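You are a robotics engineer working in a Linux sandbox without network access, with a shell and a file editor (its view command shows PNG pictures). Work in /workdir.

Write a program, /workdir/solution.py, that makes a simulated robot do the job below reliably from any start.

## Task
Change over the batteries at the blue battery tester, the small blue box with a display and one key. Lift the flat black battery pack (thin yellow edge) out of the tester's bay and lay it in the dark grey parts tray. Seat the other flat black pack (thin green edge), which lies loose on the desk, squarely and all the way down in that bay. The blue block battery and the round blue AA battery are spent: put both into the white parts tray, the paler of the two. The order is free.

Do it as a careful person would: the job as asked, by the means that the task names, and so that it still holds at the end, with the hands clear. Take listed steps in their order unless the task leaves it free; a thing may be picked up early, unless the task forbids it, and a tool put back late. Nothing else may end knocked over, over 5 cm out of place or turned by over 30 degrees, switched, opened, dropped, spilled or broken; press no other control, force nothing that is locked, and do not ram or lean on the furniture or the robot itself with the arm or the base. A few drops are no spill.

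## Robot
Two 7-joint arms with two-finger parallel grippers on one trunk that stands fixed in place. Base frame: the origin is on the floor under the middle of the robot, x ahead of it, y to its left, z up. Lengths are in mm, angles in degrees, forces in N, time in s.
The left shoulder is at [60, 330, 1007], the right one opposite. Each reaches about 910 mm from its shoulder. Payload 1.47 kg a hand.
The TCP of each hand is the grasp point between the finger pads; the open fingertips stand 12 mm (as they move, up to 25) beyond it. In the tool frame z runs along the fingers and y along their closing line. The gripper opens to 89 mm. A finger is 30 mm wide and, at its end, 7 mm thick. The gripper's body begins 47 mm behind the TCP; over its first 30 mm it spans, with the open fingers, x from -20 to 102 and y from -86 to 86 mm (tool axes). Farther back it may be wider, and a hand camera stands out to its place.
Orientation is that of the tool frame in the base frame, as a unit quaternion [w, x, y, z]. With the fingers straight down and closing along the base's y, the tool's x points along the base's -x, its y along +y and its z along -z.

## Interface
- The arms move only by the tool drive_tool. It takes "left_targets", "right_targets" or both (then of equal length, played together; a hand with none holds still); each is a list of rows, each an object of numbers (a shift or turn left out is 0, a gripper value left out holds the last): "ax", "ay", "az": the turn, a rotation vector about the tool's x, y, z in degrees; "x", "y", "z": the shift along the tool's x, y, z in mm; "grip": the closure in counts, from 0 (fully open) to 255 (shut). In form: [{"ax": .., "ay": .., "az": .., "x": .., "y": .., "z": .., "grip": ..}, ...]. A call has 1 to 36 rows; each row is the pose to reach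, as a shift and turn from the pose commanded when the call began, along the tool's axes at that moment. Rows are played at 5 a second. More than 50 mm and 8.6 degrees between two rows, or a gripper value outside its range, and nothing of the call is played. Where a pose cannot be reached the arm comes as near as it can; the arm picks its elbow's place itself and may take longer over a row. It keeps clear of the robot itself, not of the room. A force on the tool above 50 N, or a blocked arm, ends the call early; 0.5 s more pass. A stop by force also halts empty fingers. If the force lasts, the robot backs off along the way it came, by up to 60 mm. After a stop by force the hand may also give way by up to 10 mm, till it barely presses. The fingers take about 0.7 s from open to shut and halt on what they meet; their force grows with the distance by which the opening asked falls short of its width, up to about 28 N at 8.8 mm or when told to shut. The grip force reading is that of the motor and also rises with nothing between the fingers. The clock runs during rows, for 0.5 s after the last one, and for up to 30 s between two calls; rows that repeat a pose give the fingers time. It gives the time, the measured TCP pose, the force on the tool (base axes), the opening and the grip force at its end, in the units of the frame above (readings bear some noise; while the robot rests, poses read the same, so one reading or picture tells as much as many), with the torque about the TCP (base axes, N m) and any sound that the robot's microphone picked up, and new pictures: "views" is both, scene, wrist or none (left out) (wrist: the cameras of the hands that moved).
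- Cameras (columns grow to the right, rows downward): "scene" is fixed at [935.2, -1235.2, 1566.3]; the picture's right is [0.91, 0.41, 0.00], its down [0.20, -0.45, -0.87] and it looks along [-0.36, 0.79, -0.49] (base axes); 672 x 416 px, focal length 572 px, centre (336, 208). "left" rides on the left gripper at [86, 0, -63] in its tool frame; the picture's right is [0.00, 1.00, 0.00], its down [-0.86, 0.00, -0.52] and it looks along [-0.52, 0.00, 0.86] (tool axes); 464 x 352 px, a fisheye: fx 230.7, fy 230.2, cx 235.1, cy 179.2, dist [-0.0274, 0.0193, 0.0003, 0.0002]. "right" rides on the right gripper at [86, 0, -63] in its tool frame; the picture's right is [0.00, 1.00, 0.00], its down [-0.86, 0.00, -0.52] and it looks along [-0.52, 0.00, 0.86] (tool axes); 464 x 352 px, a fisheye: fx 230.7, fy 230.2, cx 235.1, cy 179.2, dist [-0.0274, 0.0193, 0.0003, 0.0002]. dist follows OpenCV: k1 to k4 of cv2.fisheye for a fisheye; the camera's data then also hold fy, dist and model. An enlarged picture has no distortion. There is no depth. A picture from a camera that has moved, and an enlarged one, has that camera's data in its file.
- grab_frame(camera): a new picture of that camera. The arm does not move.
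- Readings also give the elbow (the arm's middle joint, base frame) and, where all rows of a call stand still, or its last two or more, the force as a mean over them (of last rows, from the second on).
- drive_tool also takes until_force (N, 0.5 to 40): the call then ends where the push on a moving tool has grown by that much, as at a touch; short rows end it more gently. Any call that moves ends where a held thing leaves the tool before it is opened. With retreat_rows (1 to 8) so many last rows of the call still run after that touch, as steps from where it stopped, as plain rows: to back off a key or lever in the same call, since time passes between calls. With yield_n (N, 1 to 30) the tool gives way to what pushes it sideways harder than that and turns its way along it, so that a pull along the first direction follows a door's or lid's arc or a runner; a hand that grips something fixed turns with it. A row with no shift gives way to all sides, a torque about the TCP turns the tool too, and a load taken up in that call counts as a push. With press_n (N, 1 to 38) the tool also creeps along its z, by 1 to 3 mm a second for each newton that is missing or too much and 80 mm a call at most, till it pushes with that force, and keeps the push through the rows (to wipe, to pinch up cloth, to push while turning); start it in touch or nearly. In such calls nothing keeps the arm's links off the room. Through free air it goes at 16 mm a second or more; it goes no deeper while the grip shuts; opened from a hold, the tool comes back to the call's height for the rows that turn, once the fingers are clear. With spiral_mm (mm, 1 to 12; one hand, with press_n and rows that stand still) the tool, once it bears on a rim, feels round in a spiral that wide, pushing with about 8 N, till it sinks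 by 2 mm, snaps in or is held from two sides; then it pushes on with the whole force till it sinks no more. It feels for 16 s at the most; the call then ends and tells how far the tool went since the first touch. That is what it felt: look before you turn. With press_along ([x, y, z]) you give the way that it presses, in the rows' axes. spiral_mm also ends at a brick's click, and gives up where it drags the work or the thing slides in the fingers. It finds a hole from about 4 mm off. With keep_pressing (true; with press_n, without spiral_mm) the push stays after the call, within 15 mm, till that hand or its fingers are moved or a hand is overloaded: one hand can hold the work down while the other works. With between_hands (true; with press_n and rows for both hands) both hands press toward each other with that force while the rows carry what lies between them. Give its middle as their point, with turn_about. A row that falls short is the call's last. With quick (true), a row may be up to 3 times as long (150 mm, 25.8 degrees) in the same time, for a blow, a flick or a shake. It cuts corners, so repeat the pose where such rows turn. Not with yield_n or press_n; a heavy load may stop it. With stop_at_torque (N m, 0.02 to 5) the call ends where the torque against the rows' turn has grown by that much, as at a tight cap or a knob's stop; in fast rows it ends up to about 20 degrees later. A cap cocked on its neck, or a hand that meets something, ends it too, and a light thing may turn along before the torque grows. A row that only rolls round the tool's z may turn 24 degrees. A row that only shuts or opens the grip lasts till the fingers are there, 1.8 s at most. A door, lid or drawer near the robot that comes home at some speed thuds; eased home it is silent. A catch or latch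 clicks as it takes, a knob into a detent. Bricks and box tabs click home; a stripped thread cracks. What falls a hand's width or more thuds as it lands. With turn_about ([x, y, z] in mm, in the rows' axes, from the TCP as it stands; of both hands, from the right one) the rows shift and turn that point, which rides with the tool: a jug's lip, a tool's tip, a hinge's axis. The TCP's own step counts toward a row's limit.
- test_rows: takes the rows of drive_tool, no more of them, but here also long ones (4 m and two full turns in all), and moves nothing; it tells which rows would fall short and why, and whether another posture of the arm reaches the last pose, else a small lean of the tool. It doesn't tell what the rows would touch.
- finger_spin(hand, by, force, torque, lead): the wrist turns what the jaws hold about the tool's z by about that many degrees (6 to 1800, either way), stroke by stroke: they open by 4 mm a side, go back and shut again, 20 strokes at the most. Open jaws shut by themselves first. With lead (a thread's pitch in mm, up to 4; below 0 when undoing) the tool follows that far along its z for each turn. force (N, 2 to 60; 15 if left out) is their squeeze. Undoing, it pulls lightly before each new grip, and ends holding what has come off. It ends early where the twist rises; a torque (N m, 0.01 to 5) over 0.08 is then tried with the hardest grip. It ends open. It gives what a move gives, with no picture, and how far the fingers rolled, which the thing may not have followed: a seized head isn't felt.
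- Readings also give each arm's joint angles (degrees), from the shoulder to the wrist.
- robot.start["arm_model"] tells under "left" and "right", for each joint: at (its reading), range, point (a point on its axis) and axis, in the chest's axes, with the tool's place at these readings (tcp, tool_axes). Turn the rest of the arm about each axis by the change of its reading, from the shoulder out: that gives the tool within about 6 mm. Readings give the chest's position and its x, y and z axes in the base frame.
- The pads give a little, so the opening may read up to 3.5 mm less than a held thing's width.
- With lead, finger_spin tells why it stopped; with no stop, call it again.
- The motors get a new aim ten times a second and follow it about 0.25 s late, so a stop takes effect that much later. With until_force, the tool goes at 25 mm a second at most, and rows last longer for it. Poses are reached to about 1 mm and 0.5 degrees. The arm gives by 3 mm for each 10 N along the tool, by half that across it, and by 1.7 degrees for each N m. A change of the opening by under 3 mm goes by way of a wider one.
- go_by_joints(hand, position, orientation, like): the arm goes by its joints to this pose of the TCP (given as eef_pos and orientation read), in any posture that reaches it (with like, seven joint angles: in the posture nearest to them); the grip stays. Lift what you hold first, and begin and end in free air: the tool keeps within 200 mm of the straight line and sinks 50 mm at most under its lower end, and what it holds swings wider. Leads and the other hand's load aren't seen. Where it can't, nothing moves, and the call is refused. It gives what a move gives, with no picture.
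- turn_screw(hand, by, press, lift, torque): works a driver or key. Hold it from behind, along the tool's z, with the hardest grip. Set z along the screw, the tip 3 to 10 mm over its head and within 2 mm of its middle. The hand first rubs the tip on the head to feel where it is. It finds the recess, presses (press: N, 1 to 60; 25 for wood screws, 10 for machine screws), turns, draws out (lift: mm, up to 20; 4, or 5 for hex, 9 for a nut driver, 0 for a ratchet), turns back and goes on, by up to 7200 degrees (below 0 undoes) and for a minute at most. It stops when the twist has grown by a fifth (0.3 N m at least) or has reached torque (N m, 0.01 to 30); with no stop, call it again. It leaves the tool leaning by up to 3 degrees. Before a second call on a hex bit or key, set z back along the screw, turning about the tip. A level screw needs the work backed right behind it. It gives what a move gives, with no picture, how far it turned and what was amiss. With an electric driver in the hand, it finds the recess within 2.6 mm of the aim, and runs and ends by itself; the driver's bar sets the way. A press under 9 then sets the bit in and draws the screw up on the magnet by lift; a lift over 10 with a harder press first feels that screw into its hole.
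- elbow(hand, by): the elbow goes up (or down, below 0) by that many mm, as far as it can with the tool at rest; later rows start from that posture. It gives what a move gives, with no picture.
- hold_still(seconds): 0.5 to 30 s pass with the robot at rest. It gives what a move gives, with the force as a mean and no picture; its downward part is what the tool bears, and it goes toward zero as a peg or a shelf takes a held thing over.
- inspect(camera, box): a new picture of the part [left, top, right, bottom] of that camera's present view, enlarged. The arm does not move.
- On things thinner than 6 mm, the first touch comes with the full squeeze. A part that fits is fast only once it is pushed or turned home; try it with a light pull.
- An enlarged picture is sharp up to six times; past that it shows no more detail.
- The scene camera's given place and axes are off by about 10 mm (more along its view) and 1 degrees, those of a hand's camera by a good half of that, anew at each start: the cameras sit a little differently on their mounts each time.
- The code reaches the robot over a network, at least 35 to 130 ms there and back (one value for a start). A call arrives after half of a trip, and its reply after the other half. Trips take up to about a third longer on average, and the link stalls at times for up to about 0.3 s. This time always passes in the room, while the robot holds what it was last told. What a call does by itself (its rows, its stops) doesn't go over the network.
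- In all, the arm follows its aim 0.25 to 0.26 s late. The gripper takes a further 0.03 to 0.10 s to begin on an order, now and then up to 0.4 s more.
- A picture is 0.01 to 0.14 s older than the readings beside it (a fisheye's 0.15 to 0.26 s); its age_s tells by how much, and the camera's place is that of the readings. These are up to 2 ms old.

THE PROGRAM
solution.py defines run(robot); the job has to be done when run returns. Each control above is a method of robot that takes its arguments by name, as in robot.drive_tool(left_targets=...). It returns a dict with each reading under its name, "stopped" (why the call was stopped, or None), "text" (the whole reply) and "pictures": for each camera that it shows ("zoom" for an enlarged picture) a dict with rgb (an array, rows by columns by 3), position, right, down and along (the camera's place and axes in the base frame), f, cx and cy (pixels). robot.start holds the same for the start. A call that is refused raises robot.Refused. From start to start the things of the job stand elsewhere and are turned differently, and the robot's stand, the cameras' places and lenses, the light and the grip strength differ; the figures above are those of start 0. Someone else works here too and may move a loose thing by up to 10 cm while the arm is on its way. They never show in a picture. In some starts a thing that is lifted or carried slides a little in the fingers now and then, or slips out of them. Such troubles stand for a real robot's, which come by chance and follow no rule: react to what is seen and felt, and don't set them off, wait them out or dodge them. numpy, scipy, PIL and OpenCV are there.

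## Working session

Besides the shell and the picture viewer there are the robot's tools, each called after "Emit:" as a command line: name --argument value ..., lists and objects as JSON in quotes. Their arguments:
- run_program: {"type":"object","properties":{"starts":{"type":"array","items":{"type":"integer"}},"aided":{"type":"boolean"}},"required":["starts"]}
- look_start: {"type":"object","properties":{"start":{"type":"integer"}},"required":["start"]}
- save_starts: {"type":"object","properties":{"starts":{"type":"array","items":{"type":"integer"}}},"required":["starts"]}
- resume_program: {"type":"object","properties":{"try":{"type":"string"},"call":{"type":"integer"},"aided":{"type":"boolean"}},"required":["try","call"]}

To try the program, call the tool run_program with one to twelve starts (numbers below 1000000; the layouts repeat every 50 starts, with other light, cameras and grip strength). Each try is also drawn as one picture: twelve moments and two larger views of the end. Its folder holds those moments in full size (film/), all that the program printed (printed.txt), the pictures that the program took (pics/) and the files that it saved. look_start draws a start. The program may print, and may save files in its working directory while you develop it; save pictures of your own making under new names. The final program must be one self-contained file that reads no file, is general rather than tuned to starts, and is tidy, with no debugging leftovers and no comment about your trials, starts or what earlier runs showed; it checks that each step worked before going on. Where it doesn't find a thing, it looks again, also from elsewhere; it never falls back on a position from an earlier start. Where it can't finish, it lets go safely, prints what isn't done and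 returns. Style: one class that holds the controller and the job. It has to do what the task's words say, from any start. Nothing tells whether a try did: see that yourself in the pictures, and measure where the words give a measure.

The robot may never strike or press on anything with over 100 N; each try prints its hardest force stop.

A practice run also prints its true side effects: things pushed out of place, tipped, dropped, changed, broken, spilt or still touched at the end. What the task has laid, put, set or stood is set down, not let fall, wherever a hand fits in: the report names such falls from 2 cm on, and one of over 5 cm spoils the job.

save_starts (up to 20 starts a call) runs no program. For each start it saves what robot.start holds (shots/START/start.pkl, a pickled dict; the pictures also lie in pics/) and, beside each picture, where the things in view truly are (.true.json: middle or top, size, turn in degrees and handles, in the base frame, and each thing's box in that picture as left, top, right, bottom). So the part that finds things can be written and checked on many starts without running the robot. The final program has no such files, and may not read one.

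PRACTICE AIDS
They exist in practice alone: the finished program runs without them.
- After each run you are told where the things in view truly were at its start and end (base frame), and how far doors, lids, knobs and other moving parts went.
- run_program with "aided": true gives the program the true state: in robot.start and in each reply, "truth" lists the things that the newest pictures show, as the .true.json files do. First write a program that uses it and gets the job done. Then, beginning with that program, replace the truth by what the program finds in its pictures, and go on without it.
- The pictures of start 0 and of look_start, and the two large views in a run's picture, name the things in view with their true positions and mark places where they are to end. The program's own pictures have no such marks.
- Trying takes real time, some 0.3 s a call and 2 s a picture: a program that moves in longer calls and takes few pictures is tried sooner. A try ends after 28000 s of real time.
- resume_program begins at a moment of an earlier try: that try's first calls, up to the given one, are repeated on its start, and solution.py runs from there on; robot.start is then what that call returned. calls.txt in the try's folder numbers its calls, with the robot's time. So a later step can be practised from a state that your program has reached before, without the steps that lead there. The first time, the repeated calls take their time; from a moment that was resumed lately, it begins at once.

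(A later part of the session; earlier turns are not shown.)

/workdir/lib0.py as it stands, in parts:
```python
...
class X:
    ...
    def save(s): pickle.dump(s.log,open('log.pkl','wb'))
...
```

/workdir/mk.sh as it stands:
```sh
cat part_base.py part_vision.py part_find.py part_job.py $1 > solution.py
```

Emit:
run_program --starts '[420,421,422,423,425,427,428,429,431,432,433]'

```text
start 420: the program ran to its end; ended at 290 s after 238 calls; force stops 0; side effects: none; picture: runs/021_start420/film.png
truly, at the start (base frame, mm): yellow-edged battery pack middle [782.0, -100.0, 767.0], turned -90.0 degrees; grey parts tray top [614.0, -196.0, 751.0], turned 115.0 degrees; green-edged battery pack middle [639.0, -63.0, 753.0], turned 34.0 degrees; battery tester bay top [782.0, -100.0, 764.0], turned -90.0 degrees; block battery middle [666.0, 200.0, 759.0], turned -90.0 degrees; white parts tray top [507.0, 152.0, 751.0], turned 135.0 degrees; aa battery middle [664.0, 0.0, 757.0], turned 39.0 degrees; parts tray middle [507.0, 152.0, 758.0], turned 135.0 degrees; parts tray middle [614.0, -196.0, 758.0], turned 115.0 degrees
truly, at the end (base frame, mm): yellow-edged battery pack middle [615.0, -196.0, 755.0], turned 137.0 degrees; grey parts tray top [614.0, -196.0, 751.0], turned 115.0 degrees; green-edged battery pack middle [783.0, -98.0, 767.0], turned -90.0 degrees; battery tester bay top [782.0, -98.0, 764.0], turned -90.0 degrees; block battery middle [520.0, 138.0, 760.0], turned -45.0 degrees; white parts tray top [507.0, 152.0, 751.0], turned 135.0 degrees; aa battery middle [494.0, 167.0, 759.0], turned 45.0 degrees
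truly, parts that move: test key slides from 0 (shut) to 2 (open) mm: -0 at the start, -0 to -0 on the way, -0 at the end; tweezer leg turns from 0 (shut) to 4 (open) degrees: -0 at the start, -0 to -0 on the way, -0 at the end; swivel cap turns from 0 (shut) to 360 (open) degrees: -0 at the start, -0 to -0 on the way, -0 at the end; thumb stick turns from 0 (shut) to 20 (open) degrees: 0 at the start, 0 to 0 on the way, 0 at the end; ribbon cable turns from 0 (shut) to 50 (open) degrees: 0.1 at the start, 0.1 to 0.1 on the way, 0.1 at the end; ribbon loop turns from 0 (shut) to 50 (open) degrees: -0 at the start, -0 to -0 on the way, -0 at the end; flex contact pad turns from 0 (shut) to 50 (open) degrees: 2.1 at the start, 2.1 to 2.1 on the way, 2.1 at the end; thumb stick turns from 0 (shut) to 20 (open) degrees: 0 at the start, 0 to 0 on the way, 0 at the end
Done: all four batteries are seen in their places.

start 421: the program ran to its end; ended at 364 s after 277 calls; force stops 0; side effects: none; picture: runs/021_start421/film.png
truly, at the start (base frame, mm): yellow-edged battery pack middle [782.0, -100.0, 767.0], turned -90.0 degrees; grey parts tray top [501.0, -386.0, 751.0], turned 114.0 degrees; green-edged battery pack middle [582.0, -101.0, 753.0], turned -23.0 degrees; battery tester bay top [782.0, -100.0, 764.0], turned -90.0 degrees; block battery middle [666.0, 200.0, 759.0], turned -90.0 degrees; white parts tray top [585.0, 107.0, 751.0], turned -21.0 degrees; aa battery middle [703.0, 121.0, 757.0], turned -168.0 degrees; parts tray middle [501.0, -386.0, 758.0], turned 114.0 degrees; parts tray middle [585.0, 107.0, 758.0], turned -21.0 degrees; test key middle [745.0, -124.0, 768.0], slid to -0.0 (shut 0.0, open 2.0); red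 circuit board middle [765.0, -320.0, 753.0], turned -90.0 degrees; battery tester middle [770.0, -100.0, 759.0], turned -90.0 degrees; antistatic brush middle [748.0, -424.0, 758.0], turned -82.0 degrees; thumb stick middle [776.0, 226.0, 781.0], turned to 0.0 degrees (shut 0.0, open 20.0)
truly, at the end (base frame, mm): yellow-edged battery pack middle [501.0, -385.0, 755.0], turned 113.0 degrees; grey parts tray top [501.0, -386.0, 751.0], turned 114.0 degrees; green-edged battery pack middle [782.0, -102.0, 767.0], turned -90.0 degrees; battery tester bay top [782.0, -101.0, 764.0], turned -90.0 degrees; block battery middle [605.0, 102.0, 760.0], turned 159.0 degrees; white parts tray top [585.0, 107.0, 751.0], turned -21.0 degrees; aa battery middle [559.0, 116.0, 759.0], turned 69.0 degrees; parts tray middle [501.0, -386.0, 758.0], turned 114.0 degrees
truly, parts that move: test key slides from 0 (shut) to 2 (open) mm: -0 at the start, -0 to -0 on the way, -0 at the end; thumb stick turns from 0 (shut) to 20 (open) degrees: 0 at the start, 0 to 0 on the way, 0 at the end; tweezer leg turns from 0 (shut) to 4 (open) degrees: -0 at the start, -0 to -0 on the way, -0 at the end; swivel cap turns from 0 (shut) to 360 (open) degrees: -0 at the start, -0 to -0 on the way, -0 at the end; ribbon cable turns from 0 (shut) to 50 (open) degrees: 0.1 at the start, 0.1 to 0.1 on the way, 0.1 at the end; ribbon loop turns from 0 (shut) to 50 (open) degrees: -0 at the start, -0 to -0 on the way, -0 at the end; flex contact pad turns from 0 (shut) to 50 (open) degrees: 2.1 at the start, 2.1 to 2.1 on the way, 2.1 at the end; thumb stick turns from 0 (shut) to 20 (open) degrees: 0 at the start, 0 to 0 on the way, 0 at the end
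green pack: the fingers have missed it
Done: all four batteries are seen in their places.

start 422: the program ran to its end; ended at 288 s after 239 calls; force stops 0; side effects: none; picture: runs/021_start422/film.png
truly, at the start (base frame, mm): yellow-edged battery pack middle [832.0, -100.0, 767.0], turned -90.0 degrees; grey parts tray top [573.0, -398.0, 751.0], turned -146.0 degrees; green-edged battery pack middle [568.0, -300.0, 753.0], turned -171.0 degrees; battery tester bay top [832.0, -100.0, 764.0], turned -90.0 degrees; block battery middle [716.0, 200.0, 759.0], turned -90.0 degrees; white parts tray top [724.0, 349.0, 751.0], turned 77.0 degrees; aa battery middle [701.0, -11.0, 757.0], turned -29.0 degrees; parts tray middle [573.0, -398.0, 758.0], turned -146.0 degrees; parts tray middle [724.0, 349.0, 758.0], turned 77.0 degrees
truly, at the end (base frame, mm): yellow-edged battery pack middle [573.0, -402.0, 755.0], turned 45.0 degrees; grey parts tray top [573.0, -398.0, 751.0], turned -146.0 degrees; green-edged battery pack middle [830.0, -100.0, 767.0], turned -90.0 degrees; battery tester bay top [831.0, -100.0, 764.0], turned -90.0 degrees; block battery middle [717.0, 331.0, 760.0], turned -103.0 degrees; white parts tray top [724.0, 349.0, 751.0], turned 77.0 degrees; aa battery middle [730.0, 376.0, 759.0], turned -13.0 degrees; parts tray middle [573.0, -398.0, 758.0], turned -146.0 degrees
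truly, parts that move: test key slides from 0 (shut) to 2 (open) mm: -0 at the start, -0 to -0 on the way, -0 at the end; tweezer leg turns from 0 (shut) to 4 (open) degrees: -0 at the start, -0 to -0 on the way, -0 at the end; swivel cap turns from 0 (shut) to 360 (open) degrees: -0 at the start, -0 to -0 on the way, -0 at the end; thumb stick turns from 0 (shut) to 20 (open) degrees: 0 at the start, 0 to 0 on the way, 0 at the end; top pedestal drawer slides from 0 (shut) to 455 (open) mm: 0 at the start, 0 to 0 on the way, 0 at the end; ribbon cable turns from 0 (shut) to 50 (open) degrees: 0.1 at the start, 0.1 to 0.1 on the way, 0.1 at the end; ribbon loop turns from 0 (shut) to 50 (open) degrees: -0 at the start, -0 to -0 on the way, -0 at the end; flex contact pad turns from 0 (shut) to 50 (open) degrees: 2.1 at the start, 2.1 to 2.1 on the way, 2.1 at the end
yellow pack: it is not between the fingers
Done: all four batteries are seen in their places.

start 423: the program ran to its end; ended at 291 s after 235 calls; force stops 0; side effects: none; picture: runs/021_start423/film.png
truly, at the start (base frame, mm): yellow-edged battery pack middle [782.0, -100.0, 767.0], turned -90.0 degrees; grey parts tray top [601.0, -410.0, 751.0], turned 39.0 degrees; green-edged battery pack middle [523.0, 106.0, 753.0], turned -13.0 degrees; battery tester bay top [782.0, -100.0, 764.0], turned -90.0 degrees; block battery middle [666.0, 200.0, 759.0], turned -90.0 degrees; white parts tray top [602.0, 359.0, 751.0], turned -64.0 degrees; aa battery middle [691.0, -36.0, 757.0], turned 108.0 degrees; parts tray middle [602.0, 359.0, 758.0], turned -64.0 degrees; parts tray middle [601.0, -410.0, 758.0], turned 39.0 degrees; test key middle [745.0, -124.0, 768.0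], slid to -0.0 (shut 0.0, open 2.0); thumb stick middle [776.0, 226.0, 781.0], turned to 0.0 degrees (shut 0.0, open 20.0)
truly, at the end (base frame, mm): yellow-edged battery pack middle [604.0, -409.0, 755.0], turned 39.0 degrees; grey parts tray top [601.0, -410.0, 751.0], turned 39.0 degrees; green-edged battery pack middle [781.0, -100.0, 767.0], turned -90.0 degrees; battery tester bay top [782.0, -100.0, 764.0], turned -90.0 degrees; block battery middle [608.0, 342.0, 760.0], turned -64.0 degrees; white parts tray top [602.0, 359.0, 751.0], turned -64.0 degrees; aa battery middle [590.0, 385.0, 759.0], turned -153.0 degrees; parts tray middle [601.0, -410.0, 758.0], turned 39.0 degrees; parts tray middle [602.0, 359.0, 758.0], turned -64.0 degrees
truly, parts that move: test key slides from 0 (shut) to 2 (open) mm: -0 at the start, -0 to -0 on the way, -0 at the end; thumb stick turns from 0 (shut) to 20 (open) degrees: 0 at the start, 0 to 0 on the way, 0 at the end; tweezer leg turns from 0 (shut) to 4 (open) degrees: -0 at the start, -0 to -0 on the way, -0 at the end; heat key slides from 0 (shut) to 2 (open) mm: -0 at the start, -0 to -0 on the way, -0 at the end; swivel cap turns from 0 (shut) to 360 (open) degrees: -0 at the start, -0 to -0 on the way, -0 at the end; thumb stick turns from 0 (shut) to 20 (open) degrees: 0 at the start, 0 to 0 on the way, 0 at the end; thumb stick turns from 0 (shut) to 20 (open) degrees: 0 at the start, 0 to 0 on the way, 0 at the end; ribbon cable turns from 0 (shut) to 50 (open) degrees: 0.1 at the start, 0.1 to 0.1 on the way, 0.1 at the end
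Done: all four batteries are seen in their places.

start 425: the program ran to its end; ended at 325 s after 260 calls; force stops 0; side effects: none; picture: runs/021_start425/film.png
truly, at the start (base frame, mm): yellow-edged battery pack middle [782.0, -100.0, 767.0], turned -90.0 degrees; grey parts tray top [510.0, -376.0, 751.0], turned 158.0 degrees; green-edged battery pack middle [638.0, -236.0, 753.0], turned -34.0 degrees; battery tester bay top [782.0, -100.0, 764.0], turned -90.0 degrees; block battery middle [666.0, 200.0, 759.0], turned -90.0 degrees; white parts tray top [512.0, 161.0, 751.0], turned -172.0 degrees; aa battery middle [688.0, 11.0, 757.0], turned 177.0 degrees; parts tray middle [512.0, 161.0, 758.0], turned -172.0 degrees; thumb stick middle [776.0, 226.0, 781.0], turned to 0.0 degrees (shut 0.0, open 20.0); parts tray middle [510.0, -376.0, 758.0], turned 158.0 degrees; ribbon cable middle [804.0, 204.0, 773.0], turned to 0.1 degrees (shut 0.0, open 50.0); opened gamepad middle [816.0, 232.0, 764.0], turned -90.0 degrees; pair of tweezers middle [782.0, 51.0, 755.0], turned -134.0 degrees; tweezer leg middle [778.0, 38.0, 755.0], turned to -0.0 degrees (shut 0.0, open 4.0); thumb stick middle [837.0, 258.0, 784.0], turned to 0.0 degrees (shut 0.0, open 20.0); flex contact pad middle [846.0, 171.0, 775.0], turned to 2.1 degrees (shut 0.0, open 50.0)
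truly, at the end (base frame, mm): yellow-edged battery pack middle [510.0, -379.0, 755.0], turned 158.0 degrees; grey parts tray top [510.0, -376.0, 751.0], turned 158.0 degrees; green-edged battery pack middle [782.0, -101.0, 767.0], turned -90.0 degrees; battery tester bay top [783.0, -102.0, 764.0], turned -90.0 degrees; block battery middle [530.0, 165.0, 760.0], turned -172.0 degrees; white parts tray top [512.0, 161.0, 751.0], turned -172.0 degrees; aa battery middle [485.0, 156.0, 759.0], turned -81.0 degrees; parts tray middle [510.0, -376.0, 758.0], turned 158.0 degrees
truly, parts that move: thumb stick turns from 0 (shut) to 20 (open) degrees: 0 at the start, 0 to 0 on the way, 0 at the end; ribbon cable turns from 0 (shut) to 50 (open) degrees: 0.1 at the start, 0.1 to 0.1 on the way, 0.1 at the end; tweezer leg turns from 0 (shut) to 4 (open) degrees: -0 at the start, -0 to -0 on the way, -0 at the end; thumb stick turns from 0 (shut) to 20 (open) degrees: 0 at the start, 0 to 0 on the way, 0 at the end; flex contact pad turns from 0 (shut) to 50 (open) degrees: 2.1 at the start, 2.1 to 2.1 on the way, 2.1 at the end; test key slides from 0 (shut) to 2 (open) mm: -0 at the start, -0 to -0 on the way, -0 at the end; swivel cap turns from 0 (shut) to 360 (open) degrees: -0 at the start, -0 to -0 on the way, -0 at the end; thumb stick turns from 0 (shut) to 20 (open) degrees: 0 at the start, 0 to 0 on the way, 0 at the end
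block battery: the fingers have missed it
Done: all four batteries are seen in their places.

start 427: the program ran to its end; ended at 349 s after 271 calls; force stops 0; side effects: none; picture: runs/021_start427/film.png
truly, at the start (base frame, mm): yellow-edged battery pack middle [782.0, -150.0, 767.0], turned -90.0 degrees; grey parts tray top [627.0, -358.0, 751.0], turned 149.0 degrees; green-edged battery pack middle [568.0, -204.0, 753.0], turned -130.0 degrees; battery tester bay top [782.0, -150.0, 764.0], turned -90.0 degrees; block battery middle [666.0, 150.0, 759.0], turned -90.0 degrees; white parts tray top [510.0, -24.0, 751.0], turned -45.0 degrees; aa battery middle [666.0, 57.0, 757.0], turned 118.0 degrees; parts tray middle [510.0, -24.0, 758.0], turned -45.0 degrees; parts tray middle [627.0, -358.0, 758.0], turned 149.0 degrees; test key middle [745.0, -174.0, 768.0], slid to -0.0 (shut 0.0, open 2.0)
truly, at the end (base frame, mm): yellow-edged battery pack middle [627.0, -358.0, 755.0], turned 149.0 degrees; grey parts tray top [627.0, -359.0, 751.0], turned 149.0 degrees; green-edged battery pack middle [781.0, -151.0, 767.0], turned -91.0 degrees; battery tester bay top [781.0, -151.0, 764.0], turned -90.0 degrees; block battery middle [522.0, -38.0, 760.0], turned -45.0 degrees; white parts tray top [510.0, -24.0, 751.0], turned -45.0 degrees; aa battery middle [491.0, -3.0, 759.0], turned -135.0 degrees; parts tray middle [627.0, -359.0, 758.0], turned 149.0 degrees; antistatic brush middle [748.0, -474.0, 758.0], turned -82.0 degrees
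truly, parts that move: test key slides from 0 (shut) to 2 (open) mm: -0 at the start, -0 to -0 on the way, -0 at the end; tweezer leg turns from 0 (shut) to 4 (open) degrees: -0 at the start, -0 to -0 on the way, -0 at the end; swivel cap turns from 0 (shut) to 360 (open) degrees: -0 at the start, -0 to -0 on the way, -0 at the end; thumb stick turns from 0 (shut) to 20 (open) degrees: 0 at the start, 0 to 0 on the way, 0 at the end; thumb stick turns from 0 (shut) to 20 (open) degrees: 0 at the start, 0 to 0 on the way, 0 at the end; thumb stick turns from 0 (shut) to 20 (open) degrees: 0 at the start, 0 to 0 on the way, 0 at the end; flex contact pad turns from 0 (shut) to 50 (open) degrees: 2.1 at the start, 2.1 to 2.1 on the way, 2.1 at the end; ribbon cable turns from 0 (shut) to 50 (open) degrees: 0.1 at the start, 0.1 to 0.1 on the way, 0.1 at the end
block battery: the fingers have missed it
yellow pack: stopped in row 17 (right hand): the held thing left the tool; the commanded pose is now the measured one
Done: all four batteries are seen in their places.

start 428: the program ran to its end; ended at 341 s after 264 calls; force stops 0; side effects: none; picture: runs/021_start428/film.png
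truly, at the start (base frame, mm): yellow-edged battery pack middle [782.0, -100.0, 767.0], turned -90.0 degrees; grey parts tray top [515.0, -159.0, 751.0], turned -29.0 degrees; green-edged battery pack middle [524.0, -34.0, 753.0], turned 107.0 degrees; battery tester bay top [782.0, -100.0, 764.0], turned -90.0 degrees; block battery middle [666.0, 200.0, 759.0], turned -90.0 degrees; white parts tray top [633.0, 337.0, 751.0], turned 118.0 degrees; aa battery middle [651.0, -3.0, 757.0], turned 122.0 degrees; parts tray middle [515.0, -159.0, 758.0], turned -29.0 degrees; parts tray middle [633.0, 337.0, 758.0], turned 118.0 degrees; thumb stick middle [776.0, 226.0, 781.0], turned to 0.0 degrees (shut 0.0, open 20.0); opened gamepad middle [816.0, 232.0, 764.0], turned -90.0 degrees; ribbon loop middle [821.0, 194.0, 776.0], turned to -0.0 degrees (shut 0.0, open 50.0); thumb stick middle [837.0, 258.0, 784.0], turned to 0.0 degrees (shut 0.0, open 20.0); test key middle [745.0, -124.0, 768.0], slid to -0.0 (shut 0.0, open 2.0)
truly, at the end (base frame, mm): yellow-edged battery pack middle [514.0, -159.0, 755.0], turned 151.0 degrees; grey parts tray top [515.0, -159.0, 751.0], turned -29.0 degrees; green-edged battery pack middle [781.0, -100.0, 767.0], turned -90.0 degrees; battery tester bay top [782.0, -99.0, 764.0], turned -90.0 degrees; block battery middle [640.0, 318.0, 760.0], turned -62.0 degrees; white parts tray top [633.0, 337.0, 751.0], turned 118.0 degrees; aa battery middle [619.0, 360.0, 759.0], turned -149.0 degrees; parts tray middle [633.0, 337.0, 758.0], turned 118.0 degrees
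truly, parts that move: thumb stick turns from 0 (shut) to 20 (open) degrees: 0 at the start, 0 to 0 on the way, 0 at the end; ribbon loop turns from 0 (shut) to 50 (open) degrees: -0 at the start, -0 to -0 on the way, -0 at the end; thumb stick turns from 0 (shut) to 20 (open) degrees: 0 at the start, 0 to 0 on the way, 0 at the end; test key slides from 0 (shut) to 2 (open) mm: -0 at the start, -0 to -0 on the way, -0 at the end; tweezer leg turns from 0 (shut) to 4 (open) degrees: -0 at the start, -0 to -0 on the way, -0 at the end; swivel cap turns from 0 (shut) to 360 (open) degrees: -0 at the start, -0 to -0 on the way, -0 at the end; flex contact pad turns from 0 (shut) to 50 (open) degrees: 2.1 at the start, 2.1 to 2.1 on the way, 2.1 at the end; thumb stick turns from 0 (shut) to 20 (open) degrees: 0 at the start, 0 to 0 on the way, 0 at the end
Done: all four batteries are seen in their places.

start 429: the program ran to its end; ended at 333 s after 255 calls; force stops 0; side effects: none; picture: runs/021_start429/film.png
truly, at the start (base frame, mm): yellow-edged battery pack middle [782.0, -150.0, 767.0], turned -90.0 degrees; grey parts tray top [502.0, -279.0, 751.0], turned 173.0 degrees; green-edged battery pack middle [561.0, 81.0, 753.0], turned -129.0 degrees; battery tester bay top [782.0, -150.0, 764.0], turned -90.0 degrees; block battery middle [666.0, 150.0, 759.0], turned -90.0 degrees; white parts tray top [548.0, 245.0, 751.0], turned -148.0 degrees; aa battery middle [693.0, -37.0, 757.0], turned -132.0 degrees; parts tray middle [502.0, -279.0, 758.0], turned 173.0 degrees; parts tray middle [548.0, 245.0, 758.0], turned -148.0 degrees; test key middle [745.0, -174.0, 768.0], slid to -0.0 (shut 0.0, open 2.0); battery tester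 middle [770.0, -150.0, 759.0], turned -90.0 degrees; thumb stick middle [776.0, 176.0, 781.0], turned to 0.0 degrees (shut 0.0, open 20.0); pair of tweezers middle [782.0, 1.0, 755.0], turned -134.0 degrees
truly, at the end (base frame, mm): yellow-edged battery pack middle [502.0, -280.0, 755.0], turned 173.0 degrees; grey parts tray top [502.0, -279.0, 751.0], turned 173.0 degrees; green-edged battery pack middle [781.0, -149.0, 767.0], turned -90.0 degrees; battery tester bay top [782.0, -150.0, 764.0], turned -90.0 degrees; block battery middle [563.0, 256.0, 760.0], turned -148.0 degrees; white parts tray top [548.0, 245.0, 751.0], turned -148.0 degrees; aa battery middle [534.0, 235.0, 759.0], turned -70.0 degrees; parts tray middle [502.0, -279.0, 758.0], turned 173.0 degrees; parts tray middle [548.0, 245.0, 758.0], turned -148.0 degrees; antistatic brush middle [748.0, -474.0, 758.0], turned -82.0 degrees
truly, parts that move: test key slides from 0 (shut) to 2 (open) mm: -0 at the start, -0 to -0 on the way, -0 at the end; thumb stick turns from 0 (shut) to 20 (open) degrees: 0 at the start, 0 to 0 on the way, 0 at the end; tweezer leg turns from 0 (shut) to 4 (open) degrees: -0 at the start, -0 to -0 on the way, -0 at the end; swivel cap turns from 0 (shut) to 360 (open) degrees: -0 at the start, -0 to -0 on the way, -0 at the end; flex contact pad turns from 0 (shut) to 50 (open) degrees: 2.1 at the start, 2.1 to 2.1 on the way, 2.1 at the end; thumb stick turns from 0 (shut) to 20 (open) degrees: 0 at the start, 0 to 0 on the way, 0 at the end; thumb stick turns from 0 (shut) to 20 (open) degrees: 0 at the start, 0 to 0 on the way, 0 at the end; ribbon cable turns from 0 (shut) to 50 (open) degrees: 0.1 at the start, 0.1 to 0.1 on the way, 0.1 at the end
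yellow pack: stopped in row 7 (right hand): the held thing left the tool; the commanded pose is now the measured one
Done: all four batteries are seen in their places.

start 431: the program ran to its end; ended at 285 s after 233 calls; force stops 0; side effects: none; picture: runs/021_start431/film.png
truly, at the start (base frame, mm): yellow-edged battery pack middle [782.0, -50.0, 767.0], turned -90.0 degrees; grey parts tray top [506.0, -42.0, 751.0], turned 13.0 degrees; green-edged battery pack middle [682.0, -187.0, 753.0], turned 177.0 degrees; battery tester bay top [782.0, -50.0, 764.0], turned -90.0 degrees; block battery middle [666.0, 250.0, 759.0], turned -90.0 degrees; white parts tray top [632.0, 136.0, 751.0], turned -11.0 degrees; aa battery middle [693.0, 19.0, 757.0], turned 92.0 degrees; parts tray middle [632.0, 136.0, 758.0], turned -11.0 degrees; parts tray middle [506.0, -42.0, 758.0], turned 13.0 degrees; thumb stick middle [776.0, 276.0, 781.0], turned to 0.0 degrees (shut 0.0, open 20.0); ribbon cable middle [804.0, 254.0, 773.0], turned to 0.1 degrees (shut 0.0, open 50.0); pair of tweezers middle [782.0, 101.0, 755.0], turned -134.0 degrees; ribbon loop middle [821.0, 244.0, 776.0], turned to -0.0 degrees (shut 0.0, open 50.0); tweezer leg middle [778.0, 88.0, 755.0], turned to -0.0 degrees (shut 0.0, open 4.0); opened gamepad middle [816.0, 282.0, 764.0], turned -90.0 degrees; thumb stick middle [837.0, 308.0, 784.0], turned to 0.0 degrees (shut 0.0, open 20.0)
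truly, at the end (base frame, mm): yellow-edged battery pack middle [507.0, -43.0, 755.0], turned -168.0 degrees; grey parts tray top [506.0, -42.0, 751.0], turned 13.0 degrees; green-edged battery pack middle [781.0, -49.0, 767.0], turned -90.0 degrees; battery tester bay top [782.0, -49.0, 764.0], turned -90.0 degrees; block battery middle [651.0, 135.0, 760.0], turned 169.0 degrees; white parts tray top [632.0, 136.0, 751.0], turned -11.0 degrees; aa battery middle [605.0, 139.0, 759.0], turned 79.0 degrees
truly, parts that move: thumb stick turns from 0 (shut) to 20 (open) degrees: 0 at the start, 0 to 0 on the way, 0 at the end; ribbon cable turns from 0 (shut) to 50 (open) degrees: 0.1 at the start, 0.1 to 0.1 on the way, 0.1 at the end; ribbon loop turns from 0 (shut) to 50 (open) degrees: -0 at the start, -0 to -0 on the way, -0 at the end; tweezer leg turns from 0 (shut) to 4 (open) degrees: -0 at the start, -0 to -0 on the way, -0 at the end; thumb stick turns from 0 (shut) to 20 (open) degrees: 0 at the start, 0 to 0 on the way, 0 at the end; test key slides from 0 (shut) to 2 (open) mm: -0 at the start, -0 to -0 on the way, -0 at the end; swivel cap turns from 0 (shut) to 360 (open) degrees: -0 at the start, -0 to -0 on the way, -0 at the end; top pedestal drawer slides from 0 (shut) to 455 (open) mm: 0 at the start, 0 to 0 on the way, 0 at the end
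Done: all four batteries are seen in their places.

start 432: the program ran to its end; ended at 285 s after 231 calls; force stops 0; side effects: none; picture: runs/021_start432/film.png
truly, at the start (base frame, mm): yellow-edged battery pack middle [782.0, -50.0, 767.0], turned -90.0 degrees; grey parts tray top [573.0, -202.0, 751.0], turned -166.0 degrees; green-edged battery pack middle [575.0, -93.0, 753.0], turned 172.0 degrees; battery tester bay top [782.0, -50.0, 764.0], turned -90.0 degrees; block battery middle [666.0, 250.0, 759.0], turned -90.0 degrees; white parts tray top [506.0, 90.0, 751.0], turned -165.0 degrees; aa battery middle [651.0, 116.0, 757.0], turned -110.0 degrees; parts tray middle [573.0, -202.0, 758.0], turned -166.0 degrees; parts tray middle [506.0, 90.0, 758.0], turned -165.0 degrees; test key middle [745.0, -74.0, 768.0], slid to -0.0 (shut 0.0, open 2.0); red circuit board middle [765.0, -270.0, 753.0], turned -90.0 degrees; battery tester middle [770.0, -50.0, 759.0], turned -90.0 degrees; thumb stick middle [776.0, 276.0, 781.0], turned to 0.0 degrees (shut 0.0, open 20.0); antistatic brush middle [748.0, -374.0, 758.0], turned -82.0 degrees; pair of tweezers middle [782.0, 101.0, 755.0], turned -134.0 degrees; ribbon cable middle [804.0, 254.0, 773.0], turned to 0.1 degrees (shut 0.0, open 50.0)
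truly, at the end (base frame, mm): yellow-edged battery pack middle [574.0, -202.0, 755.0], turned -166.0 degrees; grey parts tray top [573.0, -202.0, 751.0], turned -166.0 degrees; green-edged battery pack middle [782.0, -50.0, 767.0], turned -90.0 degrees; battery tester bay top [783.0, -49.0, 764.0], turned -90.0 degrees; block battery middle [525.0, 98.0, 760.0], turned -165.0 degrees; white parts tray top [507.0, 90.0, 751.0], turned -165.0 degrees; aa battery middle [480.0, 84.0, 759.0], turned 104.0 degrees
truly, parts that move: test key slides from 0 (shut) to 2 (open) mm: -0 at the start, -0 to -0 on the way, -0 at the end; thumb stick turns from 0 (shut) to 20 (open) degrees: 0 at the start, 0 to 0 on the way, 0 at the end; ribbon cable turns from 0 (shut) to 50 (open) degrees: 0.1 at the start, 0.1 to 0.1 on the way, 0.1 at the end; tweezer leg turns from 0 (shut) to 4 (open) degrees: -0 at the start, -0 to -0 on the way, -0 at the end; swivel cap turns from 0 (shut) to 360 (open) degrees: -0 at the start, -0 to -0 on the way, -0 at the end; ribbon loop turns from 0 (shut) to 50 (open) degrees: -0 at the start, -0 to -0 on the way, -0 at the end; flex contact pad turns from 0 (shut) to 50 (open) degrees: 2.1 at the start, 2.1 to 2.1 on the way, 2.1 at the end; thumb stick turns from 0 (shut) to 20 (open) degrees: 0 at the start, 0 to 0 on the way, 0 at the end
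Done: all four batteries are seen in their places.

start 433: the program ran to its end; ended at 413 s after 304 calls; force stops 0; side effects: none; picture: runs/021_start433/film.png
truly, at the start (base frame, mm): yellow-edged battery pack middle [732.0, -50.0, 767.0], turned -90.0 degrees; grey parts tray top [460.0, -317.0, 751.0], turned 133.0 degrees; green-edged battery pack middle [544.0, -160.0, 753.0], turned 59.0 degrees; battery tester bay top [732.0, -50.0, 764.0], turned -90.0 degrees; block battery middle [616.0, 250.0, 759.0], turned -90.0 degrees; white parts tray top [529.0, 102.0, 751.0], turned -49.0 degrees; aa battery middle [647.0, 87.0, 757.0], turned -106.0 degrees; parts tray middle [529.0, 102.0, 758.0], turned -49.0 degrees; parts tray middle [460.0, -317.0, 758.0], turned 133.0 degrees; test key middle [695.0, -74.0, 768.0], slid to -0.0 (shut 0.0, open 2.0); pair of tweezers middle [732.0, 101.0, 755.0], turned -134.0 degrees; thumb stick middle [726.0, 276.0, 781.0], turned to 0.0 degrees (shut 0.0, open 20.0); tweezer leg middle [728.0, 88.0, 755.0], turned to -0.0 degrees (shut 0.0, open 4.0); red circuit board middle [715.0, -270.0, 753.0], turned -90.0 degrees; battery tester middle [720.0, -50.0, 759.0], turned -90.0 degrees; ribbon cable middle [754.0, 254.0, 773.0], turned to 0.1 degrees (shut 0.0, open 50.0)
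truly, at the end (base frame, mm): yellow-edged battery pack middle [461.0, -317.0, 755.0], turned 133.0 degrees; grey parts tray top [460.0, -317.0, 751.0], turned 133.0 degrees; green-edged battery pack middle [733.0, -51.0, 767.0], turned -90.0 degrees; battery tester bay top [732.0, -51.0, 764.0], turned -90.0 degrees; block battery middle [541.0, 86.0, 760.0], turned -50.0 degrees; white parts tray top [529.0, 102.0, 751.0], turned -49.0 degrees; aa battery middle [512.0, 124.0, 759.0], turned 41.0 degrees; parts tray middle [460.0, -317.0, 758.0], turned 133.0 degrees; antistatic brush middle [698.0, -374.0, 758.0], turned -82.0 degrees
truly, parts that move: test key slides from 0 (shut) to 2 (open) mm: -0 at the start, -0 to -0 on the way, -0 at the end; thumb stick turns from 0 (shut) to 20 (open) degrees: 0 at the start, 0 to 0 on the way, 0 at the end; tweezer leg turns from 0 (shut) to 4 (open) degrees: -0 at the start, -0 to -0 on the way, -0 at the end; ribbon cable turns from 0 (shut) to 50 (open) degrees: 0.1 at the start, 0.1 to 0.1 on the way, 0.1 at the end; swivel cap turns from 0 (shut) to 360 (open) degrees: -0 at the start, -0 to -0 on the way, -0 at the end; top pedestal drawer slides from 0 (shut) to 455 (open) mm: 0 at the start, 0 to 0 on the way, 0 at the end; ribbon loop turns from 0 (shut) to 50 (open) degrees: -0 at the start, -0 to -0 on the way, -0 at the end; flex contact pad turns from 0 (shut) to 50 (open) degrees: 2.1 at the start, 2.1 to 2.1 on the way, 2.1 at the end
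block battery: stopped in row 1 (left hand): the held thing left the tool; the commanded pose is now the measured one
block battery: stopped in row 10 (left hand): the held thing left the tool; the commanded pose is now the measured one
yellow pack: stopped in row 19 (right hand): the held thing left the tool; the commanded pose is now the measured one
Done: all four batteries are seen in their places.
```

```bash
cd /workdir && ls runs | tail -12 && ls runs/021_start421 && sed -n 1,12p runs/021_start421/calls.txt | cut -c1-220 && cat runs/021_start421/printed.txt
```

```text
020_start319
021_start420
021_start421
021_start422
021_start423
021_start425
021_start427
021_start428
021_start429
021_start431
021_start432
021_start433
calls.txt
film
film.png
pics
printed.txt
solution.py
1 3.7 s go_by_joints
2 7.5 s go_by_joints
3 8.8 s hold_still
4 8.8 s inspect
5 10.6 s go_by_joints
6 11.9 s hold_still
7 11.9 s inspect
8 15.6 s go_by_joints
9 16.9 s hold_still
10 16.9 s inspect
11 19.5 s go_by_joints
12 20.8 s hold_still
green pack: the fingers have missed it
Done: all four batteries are seen in their places.
```

View /workdir/runs/021_start421/film.png

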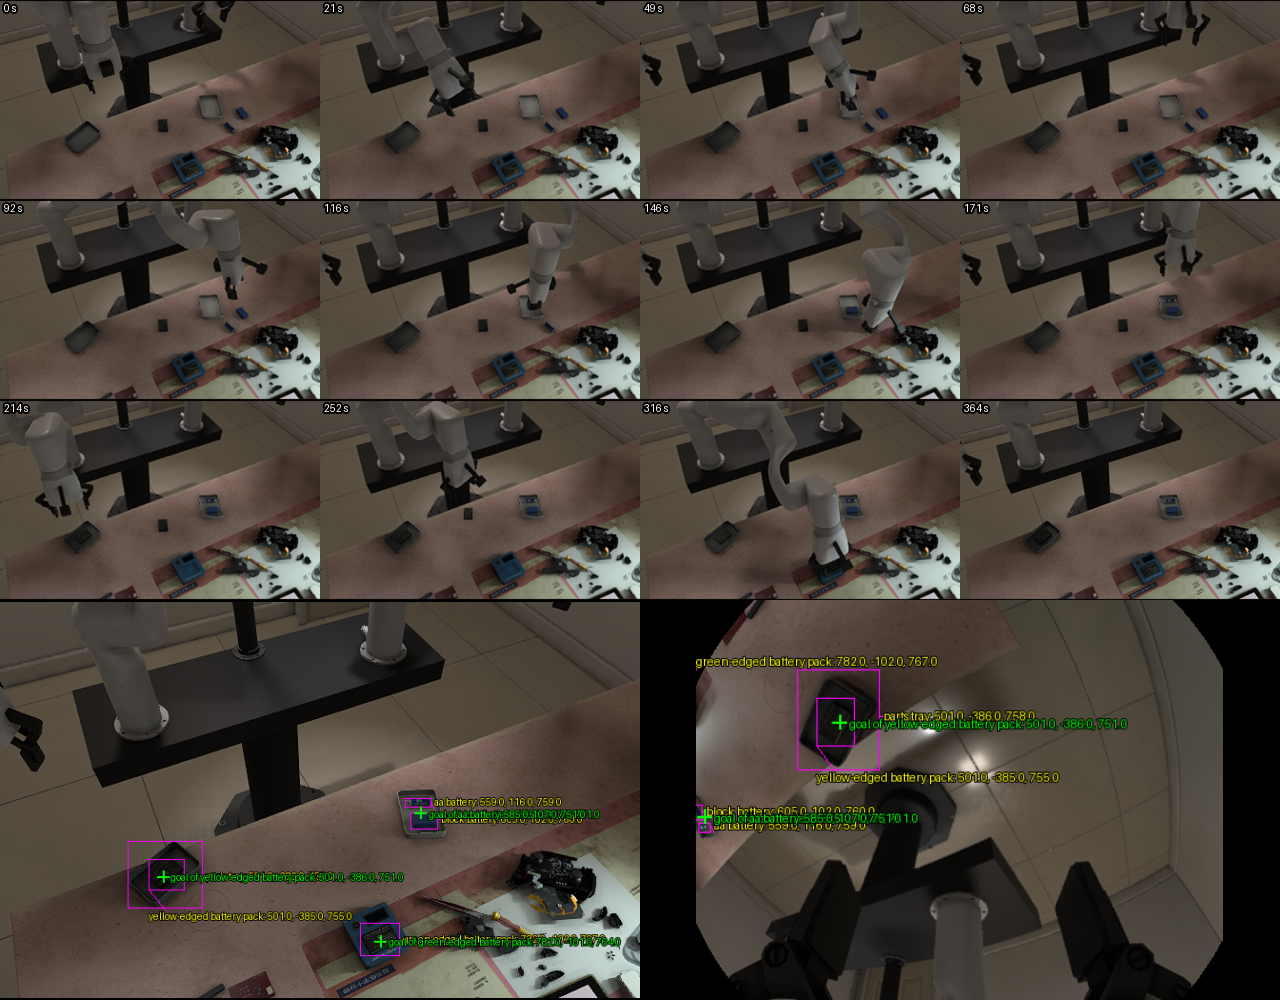

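```bash
cd /workdir && awk '$2>222 && $2<275' runs/021_start421/calls.txt | tr '\n' ';'; echo; ls runs/021_start421/pics | tr '\n' ' '; ls runs/021_start421/film
```

```text
164 222.5 s go_by_joints;165 223.8 s hold_still;166 223.8 s inspect;167 224.0 s inspect;168 226.0 s go_by_joints;169 227.2 s drive_tool;170 228.4 s hold_still;171 228.5 s inspect;172 229.5 s drive_tool;173 233.9 s drive_tool;174 234.9 s drive_tool;175 237.0 s drive_tool;176 239.4 s drive_tool;177 241.5 s drive_tool;178 242.5 s drive_tool;179 243.8 s drive_tool;180 245.7 s go_by_joints;181 246.9 s hold_still;182 247.0 s inspect;183 247.1 s inspect;184 249.3 s go_by_joints;185 250.6 s hold_still;186 250.6 s inspect;187 252.1 s go_by_joints;188 253.4 s hold_still;189 253.4 s inspect;190 255.3 s go_by_joints;191 256.6 s hold_still;192 256.6 s inspect;193 258.7 s go_by_joints;194 261.7 s go_by_joints;195 263.6 s drive_tool;196 264.8 s hold_still;197 264.9 s inspect;198 265.9 s drive_tool;199 270.5 s drive_tool;200 271.4 s drive_tool;201 273.2 s drive_tool;
000_left.json 000_left.png 000_right.json 000_right.png 000_scene.json 000_scene.png 005_zoom.json 005_zoom.png 008_zoom.json 008_zoom.png 012_zoom.json 012_zoom.png 016_zoom.json 016_zoom.png 019_zoom.json 019_zoom.png 023_zoom.json 023_zoom.png 026_zoom.json 026_zoom.png 030_zoom.json 030_zoom.png 035_zoom.json 035_zoom.png 038_zoom.json 038_zoom.png 042_zoom.json 042_zoom.png 046_zoom.json 046_zoom.png 049_zoom.json 049_zoom.png 053_zoom.json 053_zoom.png 056_zoom.json 056_zoom.png 060_zoom.json 060_zoom.png 063_zoom.json 063_zoom.png 067_zoom.json 067_zoom.png 072_zoom.json 072_zoom.png 076_zoom.json 076_zoom.png 077_zoom.json 077_zoom.png 080_zoom.json 080_zoom.png 081_zoom.json 081_zoom.png 085_zoom.json 085_zoom.png 086_zoom.json 086_zoom.png 092_zoom.json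 092_zoom.png 102_zoom.json 102_zoom.png 112_zoom.json 112_zoom.png 113_zoom.json 113_zoom.png 114_zoom.json 114_zoom.png 115_zoom.json 115_zoom.png 116_zoom.json 116_zoom.png 117_zoom.json 117_zoom.png 120_zoom.json 120_zoom.png 121_zoom.json 121_zoom.png 126_zoom.json 126_zoom.png 136_zoom.json 136_zoom.png 145_zoom.json 145_zoom.png 146_zoom.json 146_zoom.png 149_zoom.json 149_zoom.png 150_zoom.json 150_zoom.png 154_zoom.json 154_zoom.png 155_zoom.json 155_zoom.png 158_zoom.json 158_zoom.png 159_zoom.json 159_zoom.png 165_zoom.json 165_zoom.png 175_zoom.json 175_zoom.png 184_zoom.json 184_zoom.png 185_zoom.json 185_zoom.png 186_zoom.json 186_zoom.png 187_zoom.json 187_zoom.png 190_zoom.json 190_zoom.png 191_zoom.json 191_zoom.png 194_zoom.json 194_zoom.png 195_zoom.json 195_zoom.png 200_zoom.json 200_zoom.png 212_zoom.json 212_zoom.png 213_zoom.json 213_zoom.png 216_zoom.json 216_zoom.png 220_zoom.json 220_zoom.png 223_zoom.json 223_zoom.png 228_zoom.json 228_zoom.png 244_zoom.json 244_zoom.png 245_zoom.json 245_zoom.png 248_zoom.json 248_zoom.png 249_zoom.json 249_zoom.png 255_zoom.json 255_zoom.png 264_zoom.json 264_zoom.png 267_zoom.json 267_zoom.png 270_zoom.json 270_zoom.png 280_zoom.json 280_zoom.png 281_zoom.json 281_zoom.png 282_zoom.json 282_zoom.png 283_zoom.json 283_zoom.png 286_zoom.json 286_zoom.png 287_zoom.json 287_zoom.png 290_zoom.json 290_zoom.png 291_zoom.json 291_zoom.png 294_zoom.json 294_zoom.png 295_zoom.json 295_zoom.png 298_zoom.json 298_zoom.png 299_zoom.json 299_zoom.png 304_zoom.json 304_zoom.png 305_zoom.json 305_zoom.png 306_zoom.json 306_zoom.png 307_zoom.json 307_zoom.png 310_zoom.json 310_zoom.png 311_zoom.json 311_zoom.png 312_zoom.json 312_zoom.png 313_zoom.json 313_zoom.png 00_0s.png
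01_21s.png
02_49s.png
03_68s.png
04_92s.png
05_116s.png
06_146s.png
07_171s.png
08_214s.png
09_252s.png
10_316s.png
11_364s.png
```

```bash
cd /workdir && python3 -c "
from PIL import Image
ims=[Image.open(f'runs/021_start421/pics/{n}_zoom.png').convert('RGB').resize((400,400)) for n in ('194','200','212','216')]
o=Image.new('RGB',(1600,400))
for i,m in enumerate(ims): o.paste(m.point(lambda v:min(255,int(v*1.6))),(400*i,0))
o.save('v/a.png')"
```

```text
(no output)
```

View /workdir/v/a.png

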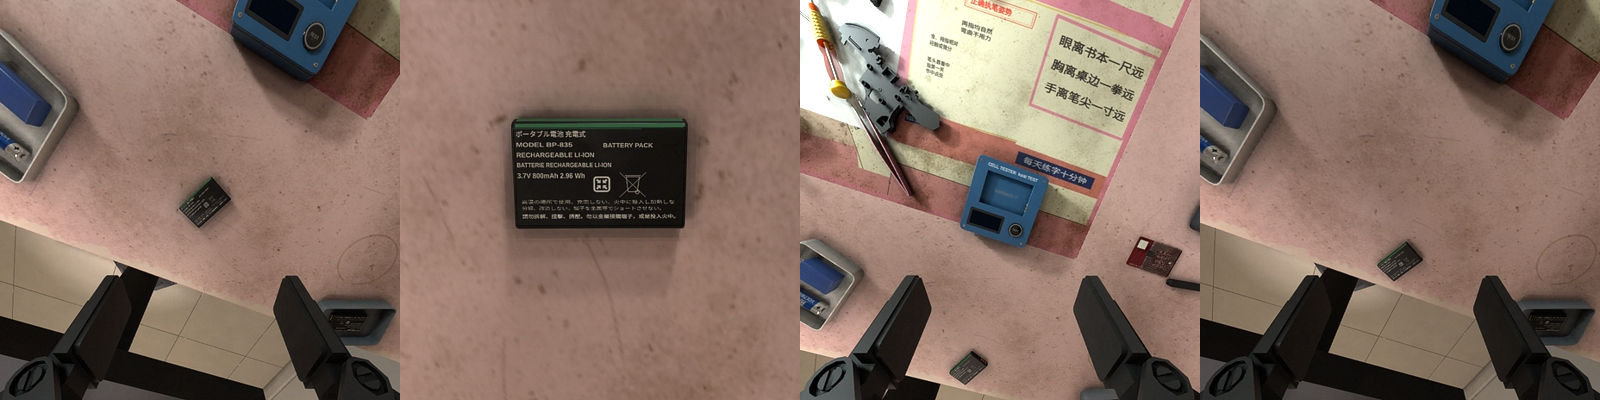

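```bash
cd /workdir && cp solution.py final_021.py && sh mk.sh dev_log.py && cat dev_log.py lg.sh
```

```text
# ---- dev only
import pickle, time, traceback
def run(robot):
    T={}; L=open('log.txt','w'); V=[]
    TN={'tester':'battery tester','grey tray':'grey parts tray','white tray':'white parts tray','green pack':'green-edged battery pack','yellow pack':'yellow-edged battery pack','block battery':'block battery','AA battery':'aa battery'}
    np.set_printoptions(suppress=True,precision=1,linewidth=200)
    st={'n':0,'clock':0,'d':0}
    def say(*a): print(f"{st['n']:3d} {st['clock']:6.1f}"+'  '*st['d'],*a,file=L,flush=True)
    class P:
        start=robot.start; Refused=robot.Refused
        def __getattr__(s,n):
            def f(**k):
                st['n']+=1
                if st['n']>750: raise KeyError('dev cap')
                try: o=getattr(robot,n)(**k)
                except robot.Refused as e: say('REFUSED',n,e); raise
                for t in o.get('truth') or []: T[t['name']]=t
                st['clock']=o.get('clock',st['clock'])
                if o.get('stopped') and 'as much as was asked' not in o['stopped']: say('STOP',o['stopped'])
                if n!='inspect':
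                    for key in o:
                        if 'sound' in key: say('SOUND',o[key])
                return o
            return f
    j=BatteryChange(P())
    def ps(p): return 'None' if p is None else f'{p[:3,3]} yaw {j.yaw_of(p):.1f} tilt {j.tilt_of(p):.1f}'
    def tr(name):
        t=T.get(TN[name])
        return '' if not t else f"true {t.get('centre',t.get('top'))} yaw {t.get('yaw')} tilt {t.get('tilt')} z {t.get('foot_top_z')}"
    def wrapm(n,fmt,pre=False):
        f=getattr(j,n)
        def g(*a,**k):
            t=time.process_time()
            if pre: say(n,*[x for x in a if isinstance(x,str)]); st['d']+=1
            try: r=f(*a,**k)
            except Exception as e:
                if pre: say('->',n,'raised',repr(e))
                raise
            finally:
                if pre: st['d']-=1
            if fmt: say(n,fmt(r,*a,**k),f'[{time.process_time()-t:.1f}s]' if time.process_time()-t>1.5 else '')
            return r
        setattr(j,n,g)
    def gs(p):
        if not p: return 'None'
        g,pl=p; return f"{g['hand']} turn {j.yaw_of(g['tool']):.0f} lean {180-j.tilt_of(g['tool']):.0f} -> {ps(pl)}"
    for n in ('bring_home','transfer','recover','seat','take_stock','find'): wrapm(n,None,True)
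    wrapm('fit_mount',lambda r,*a:'None' if r is None else f'{r[0][:3,3]} {j.turn_of(r[0])} desk {r[1]:.2f}')
    wrapm('locate',lambda r,v,name,reach,exactly=True:f"#{len(V)-1} {v['hand'][0]} {name} {reach} "+(f"{ps(j.things[name])} {tr(name)}" if r else 'NO'))
    wrapm('plan',lambda r,*a:gs(r)); wrapm('detour',lambda r,*a:gs(r),True); wrapm('is_home',lambda r,n:f'{n} {r}')
    wrapm('lower',lambda r,h,d,**k:f"{d:.1f} touched {r} F {j.readings[h+'_wrist_force']} z {j.tool(h)[2,3]:.1f}"+(f' held {ps(j.held(h))}' if j.holding[h] else ''))
    wrapm('pick',lambda r,n,g:f"{n} w {j.opening(g['hand'])} top {j.things[n][2,3]:.1f} depth {j.finger_depth(g['hand'],j.things[n],g['span']):.1f} F {j.readings[g['hand']+'_wrist_force']} q {np.array(j.readings[g['hand']+'_joint angles'])}",True)
    wrapm('carry',lambda r,h,p:f"w {j.opening(h)} q {np.array(j.readings[h+'_joint angles'])}")
    def rel(r,h):
        d=np.linalg.inv(r[1])@r[0]; return f"rel {np.round(d[:3,3],2).tolist()} {np.round(j.turn_of(d),2).tolist()} {tr('green pack')}"
    wrapm('see_held_pack',rel)
    lk=j.look
    def look(*a):
        v=lk(*a); V.append(dict(v,truth=dict(T),things=dict(j.things))); return v
    j.look=look
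    if 'extra' in globals(): extra(j,say)
    try: j.run()
    except Exception: traceback.print_exc(file=L); traceback.print_exc()
    say('end',len(V),'pictures')
    pickle.dump({'views':V,'prints':j.prints,'mount':j.mount_error,'tint':j.desk_tint,'desk':j.desk},open('views.pkl','wb'))
# sh lg.sh RUN FROM TO : condensed log
awk -v a=$2 -v b=$3 '$1>=a && $1<=b' runs/$1*/log.txt | grep -v -E "find |plan None|locate.*(tray|tester) 15 \[" | sed -e 's/ q \[.*//' -e 's/; the commanded.*//' -e 's/  */ /g' | cut -c1-170
```

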